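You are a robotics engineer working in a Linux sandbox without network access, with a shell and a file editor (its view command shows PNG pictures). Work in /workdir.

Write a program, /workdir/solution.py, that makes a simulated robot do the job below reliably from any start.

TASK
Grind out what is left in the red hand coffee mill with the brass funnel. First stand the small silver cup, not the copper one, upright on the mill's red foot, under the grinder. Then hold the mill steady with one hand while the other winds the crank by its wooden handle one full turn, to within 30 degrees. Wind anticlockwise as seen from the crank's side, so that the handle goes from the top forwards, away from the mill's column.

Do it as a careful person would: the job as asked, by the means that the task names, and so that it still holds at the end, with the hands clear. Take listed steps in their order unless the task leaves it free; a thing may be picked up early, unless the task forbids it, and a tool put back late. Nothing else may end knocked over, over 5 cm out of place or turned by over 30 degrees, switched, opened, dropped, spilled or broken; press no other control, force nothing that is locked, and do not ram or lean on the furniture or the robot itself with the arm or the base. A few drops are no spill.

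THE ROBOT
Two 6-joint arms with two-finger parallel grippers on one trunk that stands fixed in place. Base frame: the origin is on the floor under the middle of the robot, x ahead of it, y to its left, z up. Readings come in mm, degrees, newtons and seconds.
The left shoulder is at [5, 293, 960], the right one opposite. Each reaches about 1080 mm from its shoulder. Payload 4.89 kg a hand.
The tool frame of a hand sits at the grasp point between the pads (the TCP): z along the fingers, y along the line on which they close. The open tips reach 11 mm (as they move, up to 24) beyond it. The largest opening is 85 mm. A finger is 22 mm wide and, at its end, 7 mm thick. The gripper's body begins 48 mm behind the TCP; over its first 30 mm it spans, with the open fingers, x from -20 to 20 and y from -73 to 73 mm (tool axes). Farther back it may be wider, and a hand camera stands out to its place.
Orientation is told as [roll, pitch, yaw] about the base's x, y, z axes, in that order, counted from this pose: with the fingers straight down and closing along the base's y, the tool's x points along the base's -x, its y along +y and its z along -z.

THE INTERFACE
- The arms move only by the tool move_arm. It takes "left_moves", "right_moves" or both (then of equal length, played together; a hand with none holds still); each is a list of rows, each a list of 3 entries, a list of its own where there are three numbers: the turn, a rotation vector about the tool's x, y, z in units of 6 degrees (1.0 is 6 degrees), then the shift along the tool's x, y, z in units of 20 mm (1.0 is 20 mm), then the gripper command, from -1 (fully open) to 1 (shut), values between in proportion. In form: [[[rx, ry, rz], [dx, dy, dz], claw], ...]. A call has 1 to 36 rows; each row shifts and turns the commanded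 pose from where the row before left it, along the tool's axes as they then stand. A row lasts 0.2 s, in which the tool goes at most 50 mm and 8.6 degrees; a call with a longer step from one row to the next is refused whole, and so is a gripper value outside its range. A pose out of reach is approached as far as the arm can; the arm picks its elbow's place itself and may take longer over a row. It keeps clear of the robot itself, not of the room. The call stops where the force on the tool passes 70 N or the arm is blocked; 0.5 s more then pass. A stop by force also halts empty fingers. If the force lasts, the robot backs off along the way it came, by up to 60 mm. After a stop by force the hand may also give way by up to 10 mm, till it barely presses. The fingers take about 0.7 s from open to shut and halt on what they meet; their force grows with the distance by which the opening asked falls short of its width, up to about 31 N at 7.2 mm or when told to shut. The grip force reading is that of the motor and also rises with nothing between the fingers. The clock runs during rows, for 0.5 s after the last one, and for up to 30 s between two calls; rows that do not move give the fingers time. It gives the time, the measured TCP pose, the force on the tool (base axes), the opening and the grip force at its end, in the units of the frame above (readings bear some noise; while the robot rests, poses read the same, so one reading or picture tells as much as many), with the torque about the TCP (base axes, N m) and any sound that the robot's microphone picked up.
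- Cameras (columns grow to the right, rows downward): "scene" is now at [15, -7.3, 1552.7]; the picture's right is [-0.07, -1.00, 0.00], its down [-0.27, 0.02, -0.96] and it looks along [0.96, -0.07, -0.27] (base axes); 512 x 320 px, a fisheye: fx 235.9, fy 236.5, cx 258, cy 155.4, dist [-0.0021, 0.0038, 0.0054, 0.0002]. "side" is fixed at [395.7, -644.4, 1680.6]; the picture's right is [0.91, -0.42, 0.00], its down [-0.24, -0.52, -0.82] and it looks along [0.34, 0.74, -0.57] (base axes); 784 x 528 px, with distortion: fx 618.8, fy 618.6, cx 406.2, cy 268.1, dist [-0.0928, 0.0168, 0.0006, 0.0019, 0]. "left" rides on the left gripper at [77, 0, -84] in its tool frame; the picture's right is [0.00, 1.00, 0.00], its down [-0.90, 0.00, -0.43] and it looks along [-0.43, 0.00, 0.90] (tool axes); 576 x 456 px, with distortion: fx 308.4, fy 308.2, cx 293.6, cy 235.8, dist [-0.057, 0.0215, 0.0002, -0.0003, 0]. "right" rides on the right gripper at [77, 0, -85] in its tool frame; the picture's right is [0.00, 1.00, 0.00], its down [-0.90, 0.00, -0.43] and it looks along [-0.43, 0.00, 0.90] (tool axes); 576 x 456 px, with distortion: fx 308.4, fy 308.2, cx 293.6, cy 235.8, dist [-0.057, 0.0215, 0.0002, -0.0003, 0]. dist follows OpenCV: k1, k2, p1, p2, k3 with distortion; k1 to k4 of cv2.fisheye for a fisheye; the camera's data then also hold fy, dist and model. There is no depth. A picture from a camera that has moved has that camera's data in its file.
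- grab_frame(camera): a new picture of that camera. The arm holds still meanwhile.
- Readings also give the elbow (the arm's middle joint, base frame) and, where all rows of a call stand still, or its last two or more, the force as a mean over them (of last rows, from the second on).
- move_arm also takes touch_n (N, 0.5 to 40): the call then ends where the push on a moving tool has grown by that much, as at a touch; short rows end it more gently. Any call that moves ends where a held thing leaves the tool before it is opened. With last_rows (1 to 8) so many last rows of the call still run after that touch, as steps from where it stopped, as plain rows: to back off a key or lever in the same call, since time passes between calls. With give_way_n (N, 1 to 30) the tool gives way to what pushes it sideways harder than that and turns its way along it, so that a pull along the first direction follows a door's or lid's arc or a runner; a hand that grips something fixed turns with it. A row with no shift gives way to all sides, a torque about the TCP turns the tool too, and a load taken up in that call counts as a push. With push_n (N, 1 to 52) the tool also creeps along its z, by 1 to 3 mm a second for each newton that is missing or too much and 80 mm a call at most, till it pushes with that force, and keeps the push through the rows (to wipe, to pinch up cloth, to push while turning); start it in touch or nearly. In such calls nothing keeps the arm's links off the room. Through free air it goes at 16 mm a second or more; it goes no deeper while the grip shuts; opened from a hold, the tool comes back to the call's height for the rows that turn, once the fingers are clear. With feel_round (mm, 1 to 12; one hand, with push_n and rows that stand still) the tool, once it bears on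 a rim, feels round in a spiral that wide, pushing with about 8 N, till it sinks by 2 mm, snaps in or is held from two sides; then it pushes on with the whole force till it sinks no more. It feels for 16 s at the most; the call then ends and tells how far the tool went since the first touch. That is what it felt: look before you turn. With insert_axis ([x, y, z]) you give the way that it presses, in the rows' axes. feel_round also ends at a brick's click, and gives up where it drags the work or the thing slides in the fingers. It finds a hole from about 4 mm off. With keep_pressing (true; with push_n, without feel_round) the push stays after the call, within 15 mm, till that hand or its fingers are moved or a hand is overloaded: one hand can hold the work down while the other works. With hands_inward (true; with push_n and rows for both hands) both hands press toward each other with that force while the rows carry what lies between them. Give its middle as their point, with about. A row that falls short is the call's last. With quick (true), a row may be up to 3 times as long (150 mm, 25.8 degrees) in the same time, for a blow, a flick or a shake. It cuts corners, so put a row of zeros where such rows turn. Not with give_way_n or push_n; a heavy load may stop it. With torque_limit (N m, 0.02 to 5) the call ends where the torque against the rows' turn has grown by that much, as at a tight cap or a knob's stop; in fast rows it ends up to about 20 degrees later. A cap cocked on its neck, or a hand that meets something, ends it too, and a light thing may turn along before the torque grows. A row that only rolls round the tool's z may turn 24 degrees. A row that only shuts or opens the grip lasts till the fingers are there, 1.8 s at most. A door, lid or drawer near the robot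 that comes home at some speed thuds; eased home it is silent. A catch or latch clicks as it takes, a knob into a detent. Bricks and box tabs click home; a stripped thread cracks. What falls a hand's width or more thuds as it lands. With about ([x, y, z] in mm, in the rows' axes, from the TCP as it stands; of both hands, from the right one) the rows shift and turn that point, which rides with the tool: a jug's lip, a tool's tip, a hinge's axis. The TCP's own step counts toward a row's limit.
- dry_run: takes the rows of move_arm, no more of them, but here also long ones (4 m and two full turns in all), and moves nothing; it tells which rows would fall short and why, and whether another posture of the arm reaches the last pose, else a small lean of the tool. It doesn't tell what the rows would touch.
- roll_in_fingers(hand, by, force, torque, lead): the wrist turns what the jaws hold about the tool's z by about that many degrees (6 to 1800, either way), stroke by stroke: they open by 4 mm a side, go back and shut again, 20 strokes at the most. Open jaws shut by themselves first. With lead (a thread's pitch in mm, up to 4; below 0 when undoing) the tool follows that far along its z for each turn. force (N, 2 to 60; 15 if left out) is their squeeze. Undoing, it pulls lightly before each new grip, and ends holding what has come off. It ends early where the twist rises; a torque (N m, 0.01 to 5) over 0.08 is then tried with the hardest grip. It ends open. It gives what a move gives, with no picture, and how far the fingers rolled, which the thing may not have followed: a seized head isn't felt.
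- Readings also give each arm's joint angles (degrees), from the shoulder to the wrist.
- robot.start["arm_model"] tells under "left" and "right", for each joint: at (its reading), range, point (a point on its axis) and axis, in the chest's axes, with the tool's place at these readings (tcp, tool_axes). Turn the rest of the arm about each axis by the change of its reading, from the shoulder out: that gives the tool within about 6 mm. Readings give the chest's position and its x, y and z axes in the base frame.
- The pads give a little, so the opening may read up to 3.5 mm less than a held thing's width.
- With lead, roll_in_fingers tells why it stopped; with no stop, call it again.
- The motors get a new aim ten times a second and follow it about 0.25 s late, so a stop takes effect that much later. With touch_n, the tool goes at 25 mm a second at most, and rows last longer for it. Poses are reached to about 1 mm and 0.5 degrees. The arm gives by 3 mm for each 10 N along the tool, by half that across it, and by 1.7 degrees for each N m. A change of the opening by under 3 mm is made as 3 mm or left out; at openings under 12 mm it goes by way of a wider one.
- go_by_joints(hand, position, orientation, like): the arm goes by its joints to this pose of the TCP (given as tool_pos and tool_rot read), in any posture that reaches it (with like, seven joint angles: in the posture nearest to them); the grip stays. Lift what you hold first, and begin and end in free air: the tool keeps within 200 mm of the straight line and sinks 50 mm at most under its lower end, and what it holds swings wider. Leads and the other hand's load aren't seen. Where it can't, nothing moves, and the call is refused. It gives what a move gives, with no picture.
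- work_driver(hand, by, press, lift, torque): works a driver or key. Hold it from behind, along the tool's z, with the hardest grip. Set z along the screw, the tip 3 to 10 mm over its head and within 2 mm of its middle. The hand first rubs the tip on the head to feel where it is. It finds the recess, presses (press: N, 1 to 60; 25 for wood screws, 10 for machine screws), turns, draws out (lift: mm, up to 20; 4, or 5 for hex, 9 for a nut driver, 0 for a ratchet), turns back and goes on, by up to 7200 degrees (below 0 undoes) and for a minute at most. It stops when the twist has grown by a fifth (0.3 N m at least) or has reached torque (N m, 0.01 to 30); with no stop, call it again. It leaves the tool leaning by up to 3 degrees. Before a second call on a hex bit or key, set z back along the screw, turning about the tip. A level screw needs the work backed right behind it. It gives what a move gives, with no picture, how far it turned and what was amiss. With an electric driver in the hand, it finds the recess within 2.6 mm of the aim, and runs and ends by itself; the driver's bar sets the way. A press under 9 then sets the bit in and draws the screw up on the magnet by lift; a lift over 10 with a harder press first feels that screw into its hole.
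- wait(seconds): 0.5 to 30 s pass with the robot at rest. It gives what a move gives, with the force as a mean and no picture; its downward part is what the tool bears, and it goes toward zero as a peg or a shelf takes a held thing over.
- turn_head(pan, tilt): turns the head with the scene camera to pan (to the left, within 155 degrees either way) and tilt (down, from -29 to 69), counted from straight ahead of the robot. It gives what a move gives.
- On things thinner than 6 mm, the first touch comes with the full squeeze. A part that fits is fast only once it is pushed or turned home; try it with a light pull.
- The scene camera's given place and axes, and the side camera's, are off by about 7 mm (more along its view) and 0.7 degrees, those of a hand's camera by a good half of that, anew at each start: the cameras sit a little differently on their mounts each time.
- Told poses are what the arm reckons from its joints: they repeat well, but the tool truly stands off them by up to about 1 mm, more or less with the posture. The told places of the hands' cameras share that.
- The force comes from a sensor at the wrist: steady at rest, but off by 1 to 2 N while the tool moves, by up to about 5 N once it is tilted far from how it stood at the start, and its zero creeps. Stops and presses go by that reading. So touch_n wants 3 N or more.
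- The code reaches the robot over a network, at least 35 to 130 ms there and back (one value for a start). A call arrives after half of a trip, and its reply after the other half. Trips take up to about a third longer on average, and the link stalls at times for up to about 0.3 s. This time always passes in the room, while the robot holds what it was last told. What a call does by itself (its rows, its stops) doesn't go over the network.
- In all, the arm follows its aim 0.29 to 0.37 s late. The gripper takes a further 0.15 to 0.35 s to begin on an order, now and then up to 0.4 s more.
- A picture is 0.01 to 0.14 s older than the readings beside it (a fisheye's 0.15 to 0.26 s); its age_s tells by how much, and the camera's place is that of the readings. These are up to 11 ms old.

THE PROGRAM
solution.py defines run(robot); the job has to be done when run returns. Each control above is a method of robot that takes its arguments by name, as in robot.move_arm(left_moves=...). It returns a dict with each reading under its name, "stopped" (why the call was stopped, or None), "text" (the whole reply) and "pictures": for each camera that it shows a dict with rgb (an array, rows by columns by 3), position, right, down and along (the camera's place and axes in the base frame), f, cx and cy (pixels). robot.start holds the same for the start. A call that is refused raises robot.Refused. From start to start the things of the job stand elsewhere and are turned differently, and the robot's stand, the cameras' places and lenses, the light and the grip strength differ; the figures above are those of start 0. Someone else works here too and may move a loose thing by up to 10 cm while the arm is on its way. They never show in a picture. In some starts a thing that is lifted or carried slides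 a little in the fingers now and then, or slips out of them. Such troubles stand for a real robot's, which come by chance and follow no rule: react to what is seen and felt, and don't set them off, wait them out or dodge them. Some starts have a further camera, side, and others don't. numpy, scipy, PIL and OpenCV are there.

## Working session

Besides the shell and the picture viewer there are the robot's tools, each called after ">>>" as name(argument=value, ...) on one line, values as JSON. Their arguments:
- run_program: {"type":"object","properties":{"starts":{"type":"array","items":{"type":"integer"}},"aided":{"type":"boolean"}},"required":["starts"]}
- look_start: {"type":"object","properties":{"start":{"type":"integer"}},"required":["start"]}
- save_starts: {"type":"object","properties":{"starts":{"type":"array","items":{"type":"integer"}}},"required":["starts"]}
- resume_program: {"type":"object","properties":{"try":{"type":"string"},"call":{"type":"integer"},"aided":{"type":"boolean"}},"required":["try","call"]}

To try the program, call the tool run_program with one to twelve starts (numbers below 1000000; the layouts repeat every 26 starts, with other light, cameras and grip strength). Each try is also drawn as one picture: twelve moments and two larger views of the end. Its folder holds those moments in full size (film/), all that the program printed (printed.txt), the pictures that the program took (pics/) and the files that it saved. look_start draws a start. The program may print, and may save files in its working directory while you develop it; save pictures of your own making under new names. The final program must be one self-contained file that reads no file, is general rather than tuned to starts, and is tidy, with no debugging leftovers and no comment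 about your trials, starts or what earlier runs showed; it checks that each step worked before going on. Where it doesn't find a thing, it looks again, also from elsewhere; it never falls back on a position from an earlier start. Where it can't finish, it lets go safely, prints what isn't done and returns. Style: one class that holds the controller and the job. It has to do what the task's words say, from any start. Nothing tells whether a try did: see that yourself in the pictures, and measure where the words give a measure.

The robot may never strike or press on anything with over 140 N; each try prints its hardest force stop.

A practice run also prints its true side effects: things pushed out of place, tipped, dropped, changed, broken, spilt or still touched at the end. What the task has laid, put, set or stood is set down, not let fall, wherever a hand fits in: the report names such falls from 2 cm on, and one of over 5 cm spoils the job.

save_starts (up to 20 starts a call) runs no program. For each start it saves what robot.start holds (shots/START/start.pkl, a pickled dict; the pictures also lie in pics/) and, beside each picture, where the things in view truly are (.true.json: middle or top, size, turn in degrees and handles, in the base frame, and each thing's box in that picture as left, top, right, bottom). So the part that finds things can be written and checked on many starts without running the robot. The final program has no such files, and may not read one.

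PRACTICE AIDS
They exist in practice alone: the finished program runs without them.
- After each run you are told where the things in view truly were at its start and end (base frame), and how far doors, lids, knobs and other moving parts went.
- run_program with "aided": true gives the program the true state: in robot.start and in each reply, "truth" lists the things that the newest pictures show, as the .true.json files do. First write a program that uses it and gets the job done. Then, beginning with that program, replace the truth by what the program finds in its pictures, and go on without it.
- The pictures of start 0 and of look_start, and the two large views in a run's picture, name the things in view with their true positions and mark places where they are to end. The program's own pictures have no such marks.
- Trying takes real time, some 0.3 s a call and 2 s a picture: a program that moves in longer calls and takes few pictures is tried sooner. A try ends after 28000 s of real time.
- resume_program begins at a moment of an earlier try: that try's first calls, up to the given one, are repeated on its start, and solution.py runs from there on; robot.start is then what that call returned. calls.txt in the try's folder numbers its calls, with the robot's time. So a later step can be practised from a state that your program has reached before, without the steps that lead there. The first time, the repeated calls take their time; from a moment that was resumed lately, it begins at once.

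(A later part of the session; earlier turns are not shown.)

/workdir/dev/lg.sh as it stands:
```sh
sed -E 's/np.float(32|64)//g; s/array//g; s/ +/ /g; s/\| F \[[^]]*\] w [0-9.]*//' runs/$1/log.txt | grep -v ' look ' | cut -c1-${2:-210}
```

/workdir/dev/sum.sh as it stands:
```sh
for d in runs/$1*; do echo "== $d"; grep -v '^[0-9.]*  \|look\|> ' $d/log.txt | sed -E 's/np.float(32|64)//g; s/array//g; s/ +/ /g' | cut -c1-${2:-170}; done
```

>>> run_program(starts=[52,53,54,55,56,57,58,59,60,61,62,67])

```text
start 52: the program ran to its end; ended at 576 s after 238 calls; force stops 0; side effects: none; picture: runs/027_start52/film.png
truly, at the start (base frame, mm): grounds cup middle [642.0, 358.0, 945.0], turned 96.0 degrees; coffee mill foot top [728.0, -98.0, 929.0], turned -91.0 degrees; coffee mill middle [735.0, -98.0, 1053.0], turned -91.0 degrees; coffee mill crank middle [726.0, -198.0, 1129.0], turned to -0.0 degrees (shut 0.0, open 360.0)
truly, at the end (base frame, mm): grounds cup middle [726.0, -98.0, 959.0], turned 85.0 degrees; coffee mill foot top [725.0, -98.0, 929.0], turned -91.0 degrees; coffee mill middle [732.0, -98.0, 1053.0], turned -91.0 degrees; coffee mill crank middle [723.0, -197.0, 1129.0], turned to 360.4 degrees (shut 0.0, open 360.0); water pitcher middle [675.0, -417.0, 1010.0], turned -90.0 degrees
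truly, parts that move: coffee mill crank turns from 0 (shut) to 360 (open) degrees: -0 at the start, -0 to 360.4 on the way, 360.4 at the end; brewer lid turns from 0 (shut) to 95 (open) degrees: -0 at the start, -0 to -0 on the way, -0 at the end; fizz button slides from 0 (shut) to 2 (open) mm: -0 at the start, -0 to -0 on the way, -0 at the end; soda maker head slides from 0 (shut) to 41 (open) mm: 0.7 at the start, 0.7 to 0.7 on the way, 0.7 at the end; ice maker lid turns from 0 (shut) to 92 (open) degrees: -0 at the start, -0 to -0 on the way, -0 at the end; ice maker power button slides from 0 (shut) to 2 (open) mm: -0 at the start, -0 to -0 on the way, -0 at the end; frother button slides from 0 (shut) to 2 (open) mm: -0 at the start, -0 to -0 on the way, -0 at the end; pod cabinet drawer slides from 0 (shut) to 420 (open) mm: 0 at the start, 0 to 0 on the way, 0 at the end

start 53: the program ran to its end; ended at 258 s after 134 calls; force stops 0; side effects: none; picture: runs/027_start53/film.png
truly, at the start (base frame, mm): grounds cup middle [882.0, 42.0, 945.0], turned 52.0 degrees; coffee mill foot top [723.0, -25.0, 929.0], turned -176.0 degrees; coffee mill middle [724.0, -33.0, 1053.0], turned -176.0 degrees; coffee mill crank middle [624.0, -33.0, 1129.0], turned to -0.0 degrees (shut 0.0, open 360.0)
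truly, at the end (base frame, mm): grounds cup middle [724.0, -25.0, 959.0], turned 42.0 degrees; coffee mill foot top [724.0, -25.0, 929.0], turned -176.0 degrees; coffee mill middle [724.0, -32.0, 1053.0], turned -176.0 degrees; coffee mill crank middle [625.0, -33.0, 1129.0], turned to 358.4 degrees (shut 0.0, open 360.0); water pitcher middle [675.0, -417.0, 1010.0], turned -90.0 degrees
truly, parts that move: coffee mill crank turns from 0 (shut) to 360 (open) degrees: -0 at the start, -0.3 to 358.4 on the way, 358.4 at the end; brewer lid turns from 0 (shut) to 95 (open) degrees: -0 at the start, -0 to -0 on the way, -0 at the end; brew button slides from 0 (shut) to 2 (open) mm: -0 at the start, -0 to -0 on the way, -0 at the end; fizz button slides from 0 (shut) to 2 (open) mm: -0 at the start, -0 to -0 on the way, -0 at the end; soda maker head slides from 0 (shut) to 41 (open) mm: 0.7 at the start, 0.7 to 0.7 on the way, 0.7 at the end; ice maker lid turns from 0 (shut) to 92 (open) degrees: -0 at the start, -0 to -0 on the way, -0 at the end; ice maker power button slides from 0 (shut) to 2 (open) mm: -0 at the start, -0 to -0 on the way, -0 at the end; frother button slides from 0 (shut) to 2 (open) mm: -0 at the start, -0 to -0 on the way, -0 at the end

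start 54: the program ran to its end; ended at 254 s after 131 calls; force stops 0; side effects: none; picture: runs/027_start54/film.png
truly, at the start (base frame, mm): grounds cup middle [852.0, 253.0, 945.0], turned -171.0 degrees; coffee mill foot top [832.0, 5.0, 929.0], turned 167.0 degrees; coffee mill middle [830.0, -3.0, 1053.0], turned 167.0 degrees; coffee mill crank middle [735.0, 27.0, 1129.0], turned to -0.0 degrees (shut 0.0, open 360.0)
truly, at the end (base frame, mm): grounds cup middle [832.0, 4.0, 959.0], turned -180.0 degrees; coffee mill foot top [832.0, 5.0, 929.0], turned 167.0 degrees; coffee mill middle [830.0, -3.0, 1053.0], turned 167.0 degrees; coffee mill crank middle [735.0, 27.0, 1129.0], turned to 360.2 degrees (shut 0.0, open 360.0)
truly, parts that move: coffee mill crank turns from 0 (shut) to 360 (open) degrees: -0 at the start, -0.6 to 360.2 on the way, 360.2 at the end; brewer lid turns from 0 (shut) to 95 (open) degrees: -0 at the start, -0 to -0 on the way, -0 at the end; microwave time dial turns from 0 (shut) to 330 (open) degrees: -0 at the start, -0 to -0 on the way, -0 at the end; brew button slides from 0 (shut) to 2 (open) mm: -0 at the start, -0 to -0 on the way, -0 at the end; fizz button slides from 0 (shut) to 2 (open) mm: -0 at the start, -0 to -0 on the way, -0 at the end; soda maker head slides from 0 (shut) to 41 (open) mm: 0.7 at the start, 0.7 to 0.7 on the way, 0.7 at the end; frother button slides from 0 (shut) to 2 (open) mm: -0 at the start, -0 to -0 on the way, -0 at the end; pod cabinet drawer slides from 0 (shut) to 420 (open) mm: 0 at the start, 0 to 0 on the way, 0 at the end

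start 55: the program ran to its end; ended at 253 s after 134 calls; force stops 0; side effects: none; picture: runs/027_start55/film.png
truly, at the start (base frame, mm): grounds cup middle [800.0, 300.0, 945.0], turned 118.0 degrees; coffee mill foot top [848.0, -6.0, 929.0], turned -168.0 degrees; coffee mill middle [850.0, -14.0, 1053.0], turned -168.0 degrees; coffee mill crank middle [751.0, -26.0, 1129.0], turned to -0.0 degrees (shut 0.0, open 360.0)
truly, at the end (base frame, mm): grounds cup middle [848.0, -8.0, 959.0], turned 112.0 degrees; coffee mill foot top [848.0, -6.0, 929.0], turned -168.0 degrees; coffee mill middle [850.0, -14.0, 1053.0], turned -168.0 degrees; coffee mill crank middle [751.0, -26.0, 1129.0], turned to 359.7 degrees (shut 0.0, open 360.0)
truly, parts that move: coffee mill crank turns from 0 (shut) to 360 (open) degrees: -0 at the start, -0 to 359.7 on the way, 359.7 at the end; brewer lid turns from 0 (shut) to 95 (open) degrees: -0 at the start, -0 to -0 on the way, -0 at the end; soda maker head slides from 0 (shut) to 41 (open) mm: 0.7 at the start, 0.7 to 0.7 on the way, 0.7 at the end; ice maker lid turns from 0 (shut) to 92 (open) degrees: -0 at the start, -0 to -0 on the way, -0 at the end; fizz button slides from 0 (shut) to 2 (open) mm: -0 at the start, -0 to -0 on the way, -0 at the end; frother button slides from 0 (shut) to 2 (open) mm: -0 at the start, -0 to -0 on the way, -0 at the end; pod cabinet drawer slides from 0 (shut) to 420 (open) mm: 0 at the start, 0 to 0 on the way, 0 at the end; brew button slides from 0 (shut) to 2 (open) mm: -0 at the start, -0 to -0 on the way, -0 at the end

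start 56: the program ran to its end; ended at 841 s after 304 calls; force stops 0; side effects: none; picture: runs/027_start56/film.png
truly, at the start (base frame, mm): grounds cup middle [717.0, -540.0, 945.0], turned -28.0 degrees; coffee mill foot top [768.0, -762.0, 929.0], turned 126.0 degrees; coffee mill middle [762.0, -767.0, 1053.0], turned 126.0 degrees; coffee mill crank middle [710.0, -682.0, 1129.0], turned to -0.0 degrees (shut 0.0, open 360.0)
truly, at the end (base frame, mm): grounds cup middle [782.0, -765.0, 959.0], turned -29.0 degrees; coffee mill foot top [767.0, -757.0, 929.0], turned 124.0 degrees; coffee mill middle [761.0, -762.0, 1053.0], turned 124.0 degrees; coffee mill crank middle [711.0, -675.0, 1129.0], turned to 359.8 degrees (shut 0.0, open 360.0)
truly, parts that move: coffee mill crank turns from 0 (shut) to 360 (open) degrees: -0 at the start, -1.3 to 359.9 on the way, 359.8 at the end; fizz button slides from 0 (shut) to 2 (open) mm: -0 at the start, -0 to -0 on the way, -0 at the end; soda maker head slides from 0 (shut) to 41 (open) mm: 0.7 at the start, 0.7 to 0.7 on the way, 0.7 at the end; ice maker lid turns from 0 (shut) to 92 (open) degrees: -0 at the start, -0 to -0 on the way, -0 at the end; frother button slides from 0 (shut) to 2 (open) mm: -0 at the start, -0 to -0 on the way, -0 at the end; tea cabinet top drawer slides from 0 (shut) to 420 (open) mm: 0 at the start, 0 to 0 on the way, 0 at the end; pod cabinet drawer slides from 0 (shut) to 420 (open) mm: 0 at the start, 0 to 0 on the way, 0 at the end; vacuum canister lid turns from 0 (shut) to 100 (open) degrees: -0 at the start, -0 to -0 on the way, -0 at the end

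start 57: the program ran to its end; ended at 820 s after 299 calls; force stops 0; side effects: none; picture: runs/027_start57/film.png
truly, at the start (base frame, mm): grounds cup middle [779.0, -612.0, 945.0], turned 77.0 degrees; coffee mill foot top [532.0, -893.0, 929.0], turned 71.0 degrees; coffee mill middle [525.0, -891.0, 1053.0], turned 71.0 degrees; coffee mill crank middle [564.0, -799.0, 1129.0], turned to -0.0 degrees (shut 0.0, open 360.0)
truly, at the end (base frame, mm): grounds cup middle [546.0, -907.0, 959.0], turned 24.0 degrees; coffee mill foot top [537.0, -897.0, 929.0], turned 70.0 degrees; coffee mill middle [530.0, -894.0, 1053.0], turned 70.0 degrees; coffee mill crank middle [572.0, -804.0, 1129.0], turned to 361.1 degrees (shut 0.0, open 360.0); waffle iron dial middle [603.0, 448.0, 955.0], turned to 0.0 degrees (shut 0.0, open 90.0)
truly, parts that move: coffee mill crank turns from 0 (shut) to 360 (open) degrees: -0 at the start, -0.6 to 361.1 on the way, 361.1 at the end; waffle iron dial turns from 0 (shut) to 90 (open) degrees: 0 at the start, 0 to 0 on the way, 0 at the end; brewer lid turns from 0 (shut) to 95 (open) degrees: -0 at the start, -0 to -0 on the way, -0 at the end; fizz button slides from 0 (shut) to 2 (open) mm: -0 at the start, -0 to -0 on the way, -0 at the end; soda maker head slides from 0 (shut) to 41 (open) mm: 0.7 at the start, 0.7 to 0.7 on the way, 0.7 at the end; ice maker lid turns from 0 (shut) to 92 (open) degrees: -0 at the start, -0 to -0 on the way, -0 at the end; ice maker power button slides from 0 (shut) to 2 (open) mm: -0 at the start, -0 to -0 on the way, -0 at the end; frother button slides from 0 (shut) to 2 (open) mm: -0 at the start, -0 to -0 on the way, -0 at the end
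Trouble: the cup slipped or caught on its way

start 58: the program ran to its end; ended at 269 s after 138 calls; force stops 0; side effects: none; picture: runs/027_start58/film.png
truly, at the start (base frame, mm): grounds cup middle [658.0, 72.0, 945.0], turned -84.0 degrees; coffee mill foot top [833.0, -29.0, 929.0], turned 173.0 degrees; coffee mill middle [832.0, -37.0, 1053.0], turned 173.0 degrees; coffee mill crank middle [734.0, -18.0, 1129.0], turned to -0.0 degrees (shut 0.0, open 360.0)
truly, at the end (base frame, mm): grounds cup middle [834.0, -32.0, 959.0], turned -80.0 degrees; coffee mill foot top [833.0, -29.0, 929.0], turned 174.0 degrees; coffee mill middle [832.0, -37.0, 1053.0], turned 174.0 degrees; coffee mill crank middle [734.0, -19.0, 1129.0], turned to 359.5 degrees (shut 0.0, open 360.0); water pitcher middle [675.0, -417.0, 1010.0], turned -90.0 degrees
truly, parts that move: coffee mill crank turns from 0 (shut) to 360 (open) degrees: -0 at the start, -0 to 359.5 on the way, 359.5 at the end; brewer lid turns from 0 (shut) to 95 (open) degrees: -0 at the start, -0 to -0 on the way, -0 at the end; brew button slides from 0 (shut) to 2 (open) mm: -0 at the start, -0 to -0 on the way, -0 at the end; fizz button slides from 0 (shut) to 2 (open) mm: -0 at the start, -0 to -0 on the way, -0 at the end; soda maker head slides from 0 (shut) to 41 (open) mm: 0.7 at the start, 0.7 to 0.7 on the way, 0.7 at the end; ice maker lid turns from 0 (shut) to 92 (open) degrees: -0 at the start, -0 to -0 on the way, -0 at the end; ice maker power button slides from 0 (shut) to 2 (open) mm: -0 at the start, -0 to -0 on the way, -0 at the end; frother button slides from 0 (shut) to 2 (open) mm: -0 at the start, -0 to -0 on the way, -0 at the end

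start 59: the program ran to its end; ended at 269 s after 134 calls; force stops 0; side effects: none; picture: runs/027_start59/film.png
truly, at the start (base frame, mm): grounds cup middle [709.0, 168.0, 945.0], turned 113.0 degrees; coffee mill foot top [810.0, -151.0, 929.0], turned 164.0 degrees; coffee mill middle [808.0, -159.0, 1053.0], turned 164.0 degrees; coffee mill crank middle [714.0, -125.0, 1129.0], turned to -0.0 degrees (shut 0.0, open 360.0)
truly, at the end (base frame, mm): grounds cup middle [812.0, -154.0, 959.0], turned 12.0 degrees; coffee mill foot top [810.0, -151.0, 929.0], turned 164.0 degrees; coffee mill middle [808.0, -159.0, 1053.0], turned 164.0 degrees; coffee mill crank middle [715.0, -125.0, 1129.0], turned to 359.6 degrees (shut 0.0, open 360.0)
truly, parts that move: coffee mill crank turns from 0 (shut) to 360 (open) degrees: -0 at the start, -0 to 359.6 on the way, 359.6 at the end; brewer lid turns from 0 (shut) to 95 (open) degrees: -0 at the start, -0 to -0 on the way, -0 at the end; fizz button slides from 0 (shut) to 2 (open) mm: -0 at the start, -0 to -0 on the way, -0 at the end; soda maker head slides from 0 (shut) to 41 (open) mm: 0.7 at the start, 0.7 to 0.7 on the way, 0.7 at the end; ice maker lid turns from 0 (shut) to 92 (open) degrees: -0 at the start, -0 to -0 on the way, -0 at the end; frother button slides from 0 (shut) to 2 (open) mm: -0 at the start, -0 to -0 on the way, -0 at the end; pod cabinet drawer slides from 0 (shut) to 420 (open) mm: 0 at the start, 0 to 0 on the way, 0 at the end; tea cabinet top drawer slides from 0 (shut) to 420 (open) mm: 0 at the start, 0 to 0 on the way, 0 at the end

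start 60: the program ran to its end; ended at 251 s after 133 calls; force stops 0; side effects: none; picture: runs/027_start60/film.png
truly, at the start (base frame, mm): grounds cup middle [757.0, 306.0, 945.0], turned -89.0 degrees; coffee mill foot top [748.0, -95.0, 929.0], turned -141.0 degrees; coffee mill middle [753.0, -101.0, 1053.0], turned -141.0 degrees; coffee mill crank middle [671.0, -158.0, 1129.0], turned to -0.0 degrees (shut 0.0, open 360.0)
truly, at the end (base frame, mm): grounds cup middle [749.0, -95.0, 959.0], turned -139.0 degrees; coffee mill foot top [748.0, -95.0, 929.0], turned -141.0 degrees; coffee mill middle [753.0, -101.0, 1053.0], turned -141.0 degrees; coffee mill crank middle [671.0, -158.0, 1129.0], turned to 360.1 degrees (shut 0.0, open 360.0)
truly, parts that move: coffee mill crank turns from 0 (shut) to 360 (open) degrees: -0 at the start, -0 to 360.1 on the way, 360.1 at the end; brewer lid turns from 0 (shut) to 95 (open) degrees: -0 at the start, -0 to -0 on the way, -0 at the end; fizz button slides from 0 (shut) to 2 (open) mm: -0 at the start, -0 to -0 on the way, -0 at the end; soda maker head slides from 0 (shut) to 41 (open) mm: 0.7 at the start, 0.7 to 0.7 on the way, 0.7 at the end; ice maker lid turns from 0 (shut) to 92 (open) degrees: -0 at the start, -0 to -0 on the way, -0 at the end; ice maker power button slides from 0 (shut) to 2 (open) mm: -0 at the start, -0 to -0 on the way, -0 at the end; frother button slides from 0 (shut) to 2 (open) mm: -0 at the start, -0 to -0 on the way, -0 at the end; pod cabinet drawer slides from 0 (shut) to 420 (open) mm: 0 at the start, 0 to 0 on the way, 0 at the end

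start 61: the program ran to its end; ended at 831 s after 328 calls; force stops 0; side effects: none; picture: runs/027_start61/film.png
truly, at the start (base frame, mm): grounds cup middle [772.0, -608.0, 945.0], turned 1.0 degrees; coffee mill foot top [786.0, -877.0, 929.0], turned 137.0 degrees; coffee mill middle [781.0, -882.0, 1053.0], turned 137.0 degrees; coffee mill crank middle [714.0, -809.0, 1129.0], turned to -0.0 degrees (shut 0.0, open 360.0)
truly, at the end (base frame, mm): grounds cup middle [793.0, -862.0, 959.0], turned 5.0 degrees; coffee mill foot top [779.0, -867.0, 929.0], turned 137.0 degrees; coffee mill middle [774.0, -872.0, 1053.0], turned 137.0 degrees; coffee mill crank middle [713.0, -792.0, 1128.0], turned to 370.3 degrees (shut 0.0, open 360.0)
truly, parts that move: coffee mill crank turns from 0 (shut) to 360 (open) degrees: -0 at the start, -3.7 to 370.3 on the way, 370.3 at the end; fizz button slides from 0 (shut) to 2 (open) mm: -0 at the start, -0 to -0 on the way, -0 at the end; soda maker head slides from 0 (shut) to 41 (open) mm: 0.7 at the start, 0.7 to 0.7 on the way, 0.7 at the end; ice maker lid turns from 0 (shut) to 92 (open) degrees: -0 at the start, -0 to -0 on the way, -0 at the end; ice maker power button slides from 0 (shut) to 2 (open) mm: -0 at the start, -0 to -0 on the way, -0 at the end; frother button slides from 0 (shut) to 2 (open) mm: -0 at the start, -0 to -0 on the way, -0 at the end; tea cabinet top drawer slides from 0 (shut) to 420 (open) mm: 0 at the start, 0 to 0 on the way, 0 at the end; pod cabinet drawer slides from 0 (shut) to 420 (open) mm: 0 at the start, 0 to 0 on the way, 0 at the end
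Trouble: the mill is not where it was
Trouble: the mill is not where it was

start 62: the program ran to its end; ended at 557 s after 265 calls; force stops 0; side effects: none; picture: runs/027_start62/film.png
truly, at the start (base frame, mm): grounds cup middle [1009.0, -25.0, 945.0], turned 157.0 degrees; coffee mill foot top [800.0, -269.0, 929.0], turned 171.0 degrees; coffee mill middle [799.0, -276.0, 1053.0], turned 171.0 degrees; coffee mill crank middle [702.0, -253.0, 1129.0], turned to -0.0 degrees (shut 0.0, open 360.0)
truly, at the end (base frame, mm): grounds cup middle [801.0, -273.0, 959.0], turned 126.0 degrees; coffee mill foot top [800.0, -269.0, 929.0], turned 171.0 degrees; coffee mill middle [799.0, -276.0, 1053.0], turned 171.0 degrees; coffee mill crank middle [702.0, -255.0, 1129.0], turned to 358.8 degrees (shut 0.0, open 360.0); fizz button middle [612.0, -569.0, 1254.0], slid to -0.0 (shut 0.0, open 2.0); soda maker head middle [620.0, -575.0, 1226.0], slid to 0.7 (shut 0.0, open 41.0); water pitcher middle [394.0, -560.0, 1010.0], turned -135.0 degrees; carbonating bottle middle [612.0, -569.0, 1045.0], turned -135.0 degrees; ice maker lid middle [464.0, -755.0, 1170.0], turned to -0.0 degrees (shut 0.0, open 92.0); ice maker power button middle [393.0, -688.0, 1019.0], slid to -0.0 (shut 0.0, open 2.0)
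truly, parts that move: coffee mill crank turns from 0 (shut) to 360 (open) degrees: -0 at the start, -1.1 to 358.8 on the way, 358.8 at the end; fizz button slides from 0 (shut) to 2 (open) mm: -0 at the start, -0 to -0 on the way, -0 at the end; soda maker head slides from 0 (shut) to 41 (open) mm: 0.7 at the start, 0.7 to 0.7 on the way, 0.7 at the end; ice maker lid turns from 0 (shut) to 92 (open) degrees: -0 at the start, -0 to -0 on the way, -0 at the end; ice maker power button slides from 0 (shut) to 2 (open) mm: -0 at the start, -0 to -0 on the way, -0 at the end; frother button slides from 0 (shut) to 2 (open) mm: -0 at the start, -0 to -0 on the way, -0 at the end; pod cabinet drawer slides from 0 (shut) to 420 (open) mm: 0 at the start, 0 to 0 on the way, 0 at the end; brewer lid turns from 0 (shut) to 95 (open) degrees: -0 at the start, -0 to -0 on the way, -0 at the end
Trouble: the cup slipped or caught on its way
Trouble: the cup slipped or caught on its way
Trouble: the cup slipped or caught on its way
Trouble: the cup slipped or caught on its way

start 67: the program ran to its end; ended at 782 s after 320 calls; force stops 0; side effects: none; picture: runs/027_start67/film.png
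truly, at the start (base frame, mm): grounds cup middle [762.0, 603.0, 945.0], turned 31.0 degrees; coffee mill foot top [770.0, 349.0, 929.0], turned -118.0 degrees; coffee mill middle [777.0, 345.0, 1053.0], turned -118.0 degrees; coffee mill crank middle [723.0, 261.0, 1129.0], turned to -0.0 degrees (shut 0.0, open 360.0)
truly, at the end (base frame, mm): grounds cup middle [766.0, 354.0, 959.0], turned 24.0 degrees; coffee mill foot top [763.0, 356.0, 929.0], turned -118.0 degrees; coffee mill middle [770.0, 353.0, 1053.0], turned -118.0 degrees; coffee mill crank middle [717.0, 268.0, 1129.0], turned to 359.5 degrees (shut 0.0, open 360.0)
truly, parts that move: coffee mill crank turns from 0 (shut) to 360 (open) degrees: -0 at the start, -0.5 to 359.5 on the way, 359.5 at the end; brewer lid turns from 0 (shut) to 95 (open) degrees: -0 at the start, -0 to -0 on the way, -0 at the end; fizz button slides from 0 (shut) to 2 (open) mm: -0 at the start, -0 to -0 on the way, -0 at the end; soda maker head slides from 0 (shut) to 41 (open) mm: 0.7 at the start, 0.7 to 0.7 on the way, 0.7 at the end; ice maker lid turns from 0 (shut) to 92 (open) degrees: -0 at the start, -0 to -0 on the way, -0 at the end; ice maker power button slides from 0 (shut) to 2 (open) mm: -0 at the start, -0 to -0 on the way, -0 at the end; frother button slides from 0 (shut) to 2 (open) mm: -0 at the start, -0 to -0 on the way, -0 at the end; tea cabinet top drawer slides from 0 (shut) to 420 (open) mm: 0 at the start, 0 to 0 on the way, 0 at the end
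Trouble: the cup is not where it should be
Trouble: the cup slipped or caught on its way
```

```bash
cd /workdir && sh dev/lg.sh 027_start62 220 | awk '$1>=40 && $1<=420' | grep -v "grip 85\|on foot\|seen\|take_stock\|plan_cup" | sed 's/stopped in row/STOP/; s/the force on the tool changed by as much as was asked.*/touch/' | cut -c1-200
```

```text
53.4 cup 0.4558309 0.4558309 [ 0.5 -0.1 61. ]
57.3 move err [ 0.9 0.2 -0.3] left [959.2 -26.1 950.7] F [-0.4 -0.1 1.6] T [0.0, 0.18, 0.1] w 85.1 0.1  
59.8 move err [-0.9 -0.3 -0.5] left [1002.4 -26.6 950.5] F [-0.7 0.1 1.4] T [-0.02, 0.13, 0.07] w 85.1 0.1  
61.1 grip 66 left [1002.3 -26.6 950.9] F [0. 0. 2.4] T [-0.02, 0.13, 0.08] w 76.0 22.7  
71.3 move err [92.3 88. -0.1] left [ 863.2 -158.1 975.9] F [-0.1 2.2 -0.3] T [0.07, 0.05, 0.04] w 75.6 22.2  STOP 7 (left hand): touch
73.7 move err [ 0.8 0.2 17.5] left [ 864. -157.9 962.5] F [-0.2 1.2 -0.2] T [0.09, 0.05, 0.1] w 75.6 21.9  STOP 9 (left hand): touch
78.4 move err [-1. -0.4 0.3] left [ 803.7 -131.6 1032.8] F [-0.4 0.2 0.2] T [0.0, 0.01, 0.06] w 85.1 0.1  
78.4 TROUBLE the cup slipped or caught on its way
123.1 stock [ 800.6 -271. 170.9] [ 867. -161.3 915. ] 0.0 [ 690. -159.2 915. ] -45.21709519782485
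123.1 ('left', 45.0, (-90.0), (-90.0), ([ 800.6, -235. , 929. ]))
123.1 > fetch_cup left
135.7 cup 0.42158768 0.42158768 [ 2.3 -3.7 61. ]
139.3 move err [-0.2 0.5 0.2] left [ 869.1 -112.8 951.2] F [-0.5 0.4 -1.7] T [-0.18, -0.04, 0.05] w 85.1 0.0  
141.9 move err [ 0.7 -0.2 -0.3] left [ 870. -158.5 950.7] F [-0.1 0. -1.8] T [-0.15, 0.0, -0.01] w 85.1 0.0  
143.2 grip 66 left [ 869.6 -158.5 951.3] F [-0.1 -0.1 -0.3] T [-0.18, 0.13, -0.06] w 76.0 21.4  
145.7 move err [62.7 68.4 -0.7] left [ 863.3 -163.6 975.3] F [-0.1 0.2 -2.2] T [-0.15, 0.0, -0.02] w 75.6 22.7  STOP 6 (left hand): touch
147.7 move err [ 0.7 -0.6 24.1] left [ 864. -164.2 969.1] F [ 0.1 0.8 -0.6] T [-0.23, 0.03, -0.01] w 75.6 22.5  STOP 7 (left hand): touch
152.4 move err [-0.8 0.3 0.1] left [ 863.3 -98.9 1039.2] F [ 0.1 0.4 -1.5] T [-0.18, 0.01, -0.03] w 85.1 0.0  
152.4 TROUBLE the cup slipped or caught on its way
198.5 stock [ 800.6 -270.9 170.8] [ 861.5 -155.1 915. ] 0.0 [ 690. -159.2 915. ] -45.21709519782485
198.5 ('left', 45.0, (-90.0), (-90.0), ([ 800.6, -234.9, 929. ]))
198.5 > fetch_cup left
212.3 cup 0.4218451 0.4218451 [ 1.8 2.2 61. ]
216.1 move err [-0.1 1.5 -0.3] left [ 863.2 -105.7 950.7] F [ 0.1 -0.1 -1.4] T [-0.11, 0.02, -0.05] w 85.1 0.1  
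218.8 move err [-0.1 -0.3 0.1] left [ 863.2 -152.5 951.1] F [-0.1 0.7 -1.3] T [-0.17, 0.0, -0.02] w 85.1 0.0  
220.3 grip 66 left [ 863.4 -152.5 951.2] F [-0.8 0. -1.8] T [-0.17, -0.04, 0.03] w 76.0 21.6  
223.0 move err [55.2 70.6 0.8] left [ 855.8 -161.3 976.8] F [ 0. -0.2 -2.3] T [-0.12, 0.0, -0.03] w 75.6 22.8  STOP 7 (left hand): touch
225.2 move err [ 0.3 -0.1 21.6] left [ 856.1 -161.4 966.6] F [ 0.1 0.2 -1.5] T [-0.12, 0.01, -0.02] w 75.6 22.8  STOP 8 (left hand): touch
229.9 move err [ 0.6 -0.7 -0.1] left [ 856.2 -97.1 1036.5] F [-0.3 0.4 -2.4] T [-0.24, -0.01, 0.0] w 85.1 0.1  
229.9 TROUBLE the cup slipped or caught on its way
277.5 stock [ 800.7 -270.9 170.9] [ 854.2 -154.8 915. ] 0.0 [ 690. -159.2 915. ] -45.21709519782485
277.5 ('left', 45.0, (-90.0), (-90.0), ([ 800.7, -234.9, 929. ]))
277.5 > fetch_cup left
291.1 cup 0.42227563 0.42227563 [ 2.2 -1.2 61. ]
294.9 move err [-0.3 0.1 -0.7] left [ 856.2 -106.8 950.3] F [-0.4 0.7 -1.2] T [-0.15, -0.02, 0.0] w 85.1 0.0  
297.4 move err [-0.1 -0.3 0.1] left [ 856.4 -152.2 951.1] F [-0.1 0.7 -1.5] T [-0.2, 0.02, -0.03] w 85.1 0.1  
298.8 grip 66 left [ 856.5 -152.2 951.3] F [-0.4 0.3 -1.5] T [-0.2, -0.03, 0.0] w 75.6 21.8  
301.6 move err [46.8 67.9 1.4] left [ 847.5 -164. 977.4] F [-0.6 0.8 -0.6] T [-0.17, -0.01, -0.02] w 76.0 22.9  STOP 8 (left hand): touch
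302.9 move err [-0.2 0.2 32.3] left [ 847.3 -163.8 977.3] F [-0.4 0.5 -0.7] T [-0.24, -0.04, -0.01] w 76.0 22.9  STOP 3 (left hand): touch
307.6 move err [ 0.8 0. -0.1] left [ 847.7 -98.8 1047.2] F [-0.4 0.2 -1.5] T [-0.14, -0.05, 0.0] w 84.7 0.0  
307.6 TROUBLE the cup slipped or caught on its way
352.7 stock [ 800.6 -270.9 170.8] [ 843.8 -155.3 915. ] 0.0 [ 690. -159.2 915. ] -45.21709519782485
352.7 ('left', 45.0, (-90.0), (-90.0), ([ 800.6, -234.9, 929. ]))
352.7 > fetch_cup left
366.0 cup 0.40934792 0.40934792 [ 2. -2.3 61. ]
369.8 move err [-0.1 0.5 -0.1] left [ 845.8 -106.8 950.9] F [-0.7 0.7 -1.4] T [-0.18, -0.05, 0.03] w 84.7 0.0  
372.3 move err [-0.1 0.1 0.1] left [ 845.8 -152.2 951.1] F [-0.4 0.5 -1.4] T [-0.17, -0.02, -0.01] w 84.7 0.1  
373.7 grip 66 left [ 845.9 -152.1 950.9] F [-0.6 0.7 -1.7] T [-0.21, -0.07, 0.04] w 75.6 22.8  
379.2 move err [-0.1 -1.2 -0.2] left [ 800.5 -233.1 975.8] F [-0.4 0.6 -2.3] T [-0.19, -0.02, -0.01] w 74.5 25.4  
382.1 move err [ 0.1 0. 14.6] left [ 800.6 -233.1 959.6] F [-0.3 0.1 -2. ] T [-0.14, -0.02, -0.01] w 74.5 25.6  STOP 11 (left hand): touch
386.7 move err [-0. 0.7 1.3] left [ 801.5 -167.4 1030.9] F [-0.2 -0.1 -1.8] T [-0.13, -0.01, -0.02] w 85.1 0.2  
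386.7 cup 0.39058003 0.39058003 [-0.9 -3.9 61. ]
386.7 > push_cup left
388.8 grip 34 left [ 801.5 -167.4 1030.8] F [-0.4 -0.1 -2. ] T [-0.16, -0.03, 0.0] w 33.6 0.0  
395.4 move err [-0.4 0. -0.4] left [ 799.1 -217.5 969.2] F [-0.3 0.8 -1.2] T [-0.18, 0.0, -0.03] w 33.6 0.0  
395.4 grip 34 left [ 799.1 -217.5 969.2] F [-0.3 0.8 -1.2] T [-0.18, 0.0, -0.03] w 33.6 0.0  
397.3 move err [-0.2 -0.1 0.7] left [ 797.4 -159.7 969.7] F [ 0.3 -0.1 -1.6] T [-0.13, 0.05, -0.07] w 33.6 0.2  
400.4 cup 0.40652323 0.40652323 [-0.7 -6.3 61. ]
400.4 > grind
400.4 107 right hold [ 2. -55. 274.] az180 p78 w6 | * 0-60(psi15 b45) 60-120(psi-60 b45) 120-210(psi-150 b60) 210-300(psi150 b60) 300-360(psi90 b60) *
406.9 > approach right
408.6 grip 34 right [ 385.9 -368.3 1320. ] F [-0.7 0.5 -0.9] T [-0.1, -0.12, -0.01] w 34.4 0.2  
414.2 mill [ 0.3 1.4 -0.3] 0.95
417.8 move err [-0. -0.6 -0.4] right [ 807.5 -216.9 1188.4] F [-0.7 1.1 -0.5] T [-0.19, -0.12, -0.03] w 34.4 0.0  
419.3 grip 0 right [ 807.8 -215.1 1188.4] F [ 0.6 5. -0.5] T [-0.72, -0.14, 0.13] w 4.8 24.5  
```

```bash
cd /workdir && grep -v '^[0-9.]*  \|look\|> ' runs/027_start61/log.txt | sed -E 's/np.float(32|64)//g; s/array//g; s/ +/ /g' | cut -c1-170; for s in 57 67; do grep -B6 "TROUBLE the cup slip" runs/027_start$s/log.txt | sed -E 's/ +/ /g; s/\| F \[[^]]*\] w [0-9.]*//' | cut -c1-220; done
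```

```text
48.1 seen [ 787. -877. 136.5] 0.8645775041969782 -2.0
48.1 on foot 0.033393487 on worktop 0.54517525
48.1 stock [ 787. -877. 136.5] [ 769.9 -606.5 915. ] 0.0 [ 587.4 -684.2 915. ] -44.76252529976529
48.1 ('right', 45.0, (-80.0), (-80.0), ([ 779. , -831.7, 929. ]))
63.3 cup 0.43565354 0.43565354 [ 3.5 -1.4 61. ]
88.6 cup 0.43758872 0.43758872 [ 2.2 -1.4 61. ]
101.8 cup 0.36095 0.36095 [-0.7 4.2 61. ]
101.8 [ 36. 345.] -4.0 87 153 136
125.0 mill [-1.8 1.9 0.7] 0.86
302.6 seen [ 858.9 -471.1 131.5] 0.6319267920691408 -4.0
302.6 on foot 0.29751706 on worktop 0.19290645
302.6 stock [ 858.9 -471.1 131.5] [ 860.6 -471.8 929. ] 0.0 [ 587.4 -684.2 915. ] -44.76252529976529
302.6 102 right hold [ 0. 83. 168.] az-90 p25 w60 | * 0-45(psi-15 b15) 45-105(psi-75 b15) 105-165(psi-135 b30) 165-240(psi165 b30) 240-300(psi120 b15) 300-360(psi30 b15) 
316.6 mill [-2.2 -2.5 -0.5] 0.77
330.3 mill [ 0.8 -2. -8.1] 0.68
330.3 TROUBLE the mill is not where it was
393.0 seen [ 859.1 -471. 131.7] 0.6093678944974988 -4.0
393.0 on foot 0.291712 on worktop 0.20431703
393.0 stock [ 859.1 -471. 131.7] [ 860.8 -473. 929. ] 0.0 [ 587.4 -684.2 915. ] -44.76252529976529
393.0 104 right hold [ 0. 83. 168.] az-90 p55 w60 | * 0-45(psi-15 b15) 45-105(psi-75 b15) 105-165(psi-135 b30) 165-240(psi165 b30) 240-300(psi120 b15) 300-360(psi30 b15) 
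404.4 mill [ 2.2 1.3 -0.7] 0.8
416.5 mill [ 0.6 -2.5 -8.4] 0.66
416.5 TROUBLE the mill is not where it was
479.9 seen [ 859.1 -471. 131.7] 0.590576395242452 -4.0
479.9 on foot 0.28527823 on worktop 0.19682081
479.9 stock [ 859.1 -471. 131.7] [ 860.9 -471.9 929. ] 0.0 [ 587.4 -684.2 915. ] -44.76252529976529
479.9 107 right hold [ 29. 47. 274.] az150 p78 w6 | * 0-45(psi-15 b15) 45-105(psi-75 b15) 105-165(psi-135 b30) 165-240(psi165 b30) 240-300(psi120 b15) 300-360(psi30 b15) 
493.8 mill [ 0.9 -1.8 -0.3] 0.8
506.1 mill [ 4.1 -5.5 -3.3] 0.78
641.9 seen [ 858.3 -470.9 132. ] 0.6591519055287172 358.9470987221137
641.9 on foot 0.30465174 on worktop 0.19126098
641.9 stock [ 858.3 -470.9 132. ] [ 860. -472.3 929. ] 358.9470987221137 [ 587.4 -684.2 915. ] -44.76252529976529
659.1 mill [-0.4 0.6 -0. ] 0.84
831.0 seen [ 779.8 -867.2 136.7] 0.819764705882353 368.9470987221137
831.0 on foot 0.55505973 on worktop 0.21727246
831.0 stock [ 779.8 -867.2 136.7] [ 789.3 -857.1 929. ] 368.9470987221137 [ 587.4 -684.2 915. ] -44.76252529976529
831.0 end
80.9 move err [0.6 0.3 0.6] right [ 778.6 -606.8 951.6] F [0.1 0.4 1.8] T [0.08, 0.08, -0.02] w 85.3 0.1  
83.3 grip 66 right [ 778.7 -606.9 951.7] F [-0.2 0.6 1.2] T [0.01, 0.03, -0.04] w 74.3 36.0  
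96.9 move err [29.2 29.5 0.2] right [ 591. -812.5 976.2] F [-0.1 -0.3 0.9] T [0.11, -0.06, 0.02] w 75.2 31.3  stopped in row 24 (right hand): the force on the tool changed by as much as was asked; the 
98.8 move err [ 0.4 0.9 23.6] right [ 591.4 -811.6 968.6] F [ 0.3 -0.8 1.5] T [-0.01, -0.01, 0.03] w 75.2 32.1  stopped in row 7 (right hand): the force on the tool changed by as much as was asked; the 
100.1 grip 85 right [ 591.3 -811.6 968.6] F [ 0. -0.3 1.4] T [0.08, -0.03, 0.02] w 85.3 0.1  
103.5 move err [1.4 0.3 0.2] right [ 618.5 -751.6 1038.8] F [-0.1 -0.4 1.1] T [0.06, -0.02, 0.01] w 85.3 0.1  
103.5 TROUBLE the cup slipped or caught on its way
143.8 move err [-0. 0.6 0.2] left [850.2 619. 951.2] F [-1. -0.5 1.6] T [0.08, 0.09, 0.02] w 85.2 0.0  
145.6 grip 66 left [850.1 619. 951.4] F [-1.4 -0.9 2.8] T [0.0, 0.12, 0.02] w 75.6 25.6  
155.1 move err [ 14.6 112.2 0.6] left [748.1 473.9 976.6] F [-2.1 1.8 2.4] T [0.28, 0.36, 0.01] w 75.6 26.0  stopped in row 3 (left hand): the force on the tool changed by as much as was asked; the c 
156.6 move err [ 0.2 0.8 28.1] left [748.3 474.7 973.1] F [-1.4 2.3 1.2] T [0.33, 0.3, 0.02] w 75.6 26.9  stopped in row 5 (left hand): the force on the tool changed by as much as was asked; the c 
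157.9 grip 85 left [748.7 473.1 973.2] F [-1.1 -0.3 3.1] T [0.12, 0.22, 0.01] w 85.2 0.1  
161.2 move err [-0.2 -0.6 0.1] left [ 684.4 487.1 1043.2] F [-0.6 -0.7 2.6] T [0.15, 0.22, 0.04] w 85.2 0.0  
161.2 TROUBLE the cup slipped or caught on its way
```

```bash
cd /workdir && awk '$2>=140 && $2<=153' runs/027_start62/calls.txt; awk '$2>=296 && $2<=304' runs/027_start62/calls.txt; cat > dev/e6.py <<'E'
def run(robot):
    print([l for l in robot.start['text'].split('\n') if l.startswith(('left_tool','left_con','stop','left_w'))], robot.start['stopped'])
    for c in ('left','side','scene'):
        try: r=robot.grab_frame(camera=c)
        except robot.Refused: continue
        print([(t['centre'],t['yaw'],t['tilt']) for t in r['truth'] if t['name']=='grounds cup'])
E
cp dev/e6.py solution.py
```

```text
63 141.9 s move_arm
64 143.2 s move_arm
65 145.7 s move_arm
66 147.7 s move_arm
67 149.1 s move_arm
68 152.4 s move_arm
133 297.4 s move_arm
134 298.8 s move_arm
135 301.6 s move_arm
136 302.9 s move_arm
```

>>> resume_program(try="027_start62", call=65, aided=true)

```text
start 62: the program ran to its end; ended at 146 s after 3 calls; force stops 0; side effects: grounds cup is still touched; picture: runs/028_start62/film.png
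truly, at the start (base frame, mm): grounds cup middle [1009.0, -25.0, 945.0], turned 157.0 degrees; coffee mill foot top [800.0, -269.0, 929.0], turned 171.0 degrees; coffee mill middle [799.0, -276.0, 1053.0], turned 171.0 degrees; coffee mill crank middle [702.0, -253.0, 1129.0], turned to -0.0 degrees (shut 0.0, open 360.0)
truly, at the end (base frame, mm): grounds cup middle [864.0, -156.0, 954.0], turned 126.0 degrees; coffee mill foot top [800.0, -269.0, 929.0], turned 171.0 degrees; coffee mill middle [799.0, -276.0, 1053.0], turned 171.0 degrees; coffee mill crank middle [702.0, -253.0, 1129.0], turned to 0.0 degrees (shut 0.0, open 360.0); milk frother base middle [1089.0, -226.0, 933.0], turned -135.0 degrees; frother jug middle [1085.0, -258.0, 1005.0], turned -135.0 degrees; tea cabinet top drawer middle [796.0, -372.0, 778.0], slid to 0.0 (shut 0.0, open 420.0); fizz button middle [612.0, -569.0, 1254.0], slid to -0.0 (shut 0.0, open 2.0); copper bean cup middle [1042.0, 94.0, 950.0], turned 135.0 degrees; soda maker head middle [620.0, -575.0, 1226.0], slid to 0.7 (shut 0.0, open 41.0); water pitcher middle [394.0, -560.0, 1010.0], turned -135.0 degrees; pod cabinet drawer middle [1150.0, -19.0, 778.0], slid to 0.0 (shut 0.0, open 420.0); canister vent button middle [1038.0, -489.0, 1068.0], slid to -0.0 (shut 0.0, open 2.0); vacuum canister middle [1029.0, -534.0, 981.0], turned -135.0 degrees; vacuum canister lid middle [1024.0, -529.0, 1054.0], turned to -0.0 degrees (shut 0.0, open 100.0); brewer water tank middle [1269.0, -117.0, 1029.0], turned -135.0 degrees
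truly, parts that move: coffee mill crank turns from 0 (shut) to 360 (open) degrees: -0 at the start, -0 to -0 on the way, 0 at the end; fizz button slides from 0 (shut) to 2 (open) mm: -0 at the start, -0 to -0 on the way, -0 at the end; soda maker head slides from 0 (shut) to 41 (open) mm: 0.7 at the start, 0.7 to 0.7 on the way, 0.7 at the end; ice maker lid turns from 0 (shut) to 92 (open) degrees: -0 at the start, -0 to -0 on the way, -0 at the end; ice maker power button slides from 0 (shut) to 2 (open) mm: -0 at the start, -0 to -0 on the way, -0 at the end; frother button slides from 0 (shut) to 2 (open) mm: -0 at the start, -0 to -0 on the way, -0 at the end; pod cabinet drawer slides from 0 (shut) to 420 (open) mm: 0 at the start, 0 to 0 on the way, 0 at the end; brewer lid turns from 0 (shut) to 95 (open) degrees: -0 at the start, -0 to -0 on the way, -0 at the end
['left_tool_pos: [863.3, -163.9, 975.6]', 'left_tool_rot: [0.0, -44.8, -90.1]', 'left_contact_force: [-0.1, 0.2, -2.2]', 'left_width: 75.6', "stopped in row 6 (left hand): the force on the tool changed by as much as was asked; the commanded pose now lies on the row's line, as far along as the tool got"] stopped in row 6 (left hand): the force on the tool changed by as much as was asked; the commanded pose now lies on the row's line, as far along as the tool got
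[([864.0, -156.0, 954.0], 126.0, 4)]
[([864.0, -156.0, 954.0], 126.0, 4)]
[([864.0, -156.0, 954.0], 126.0, 4)]
```

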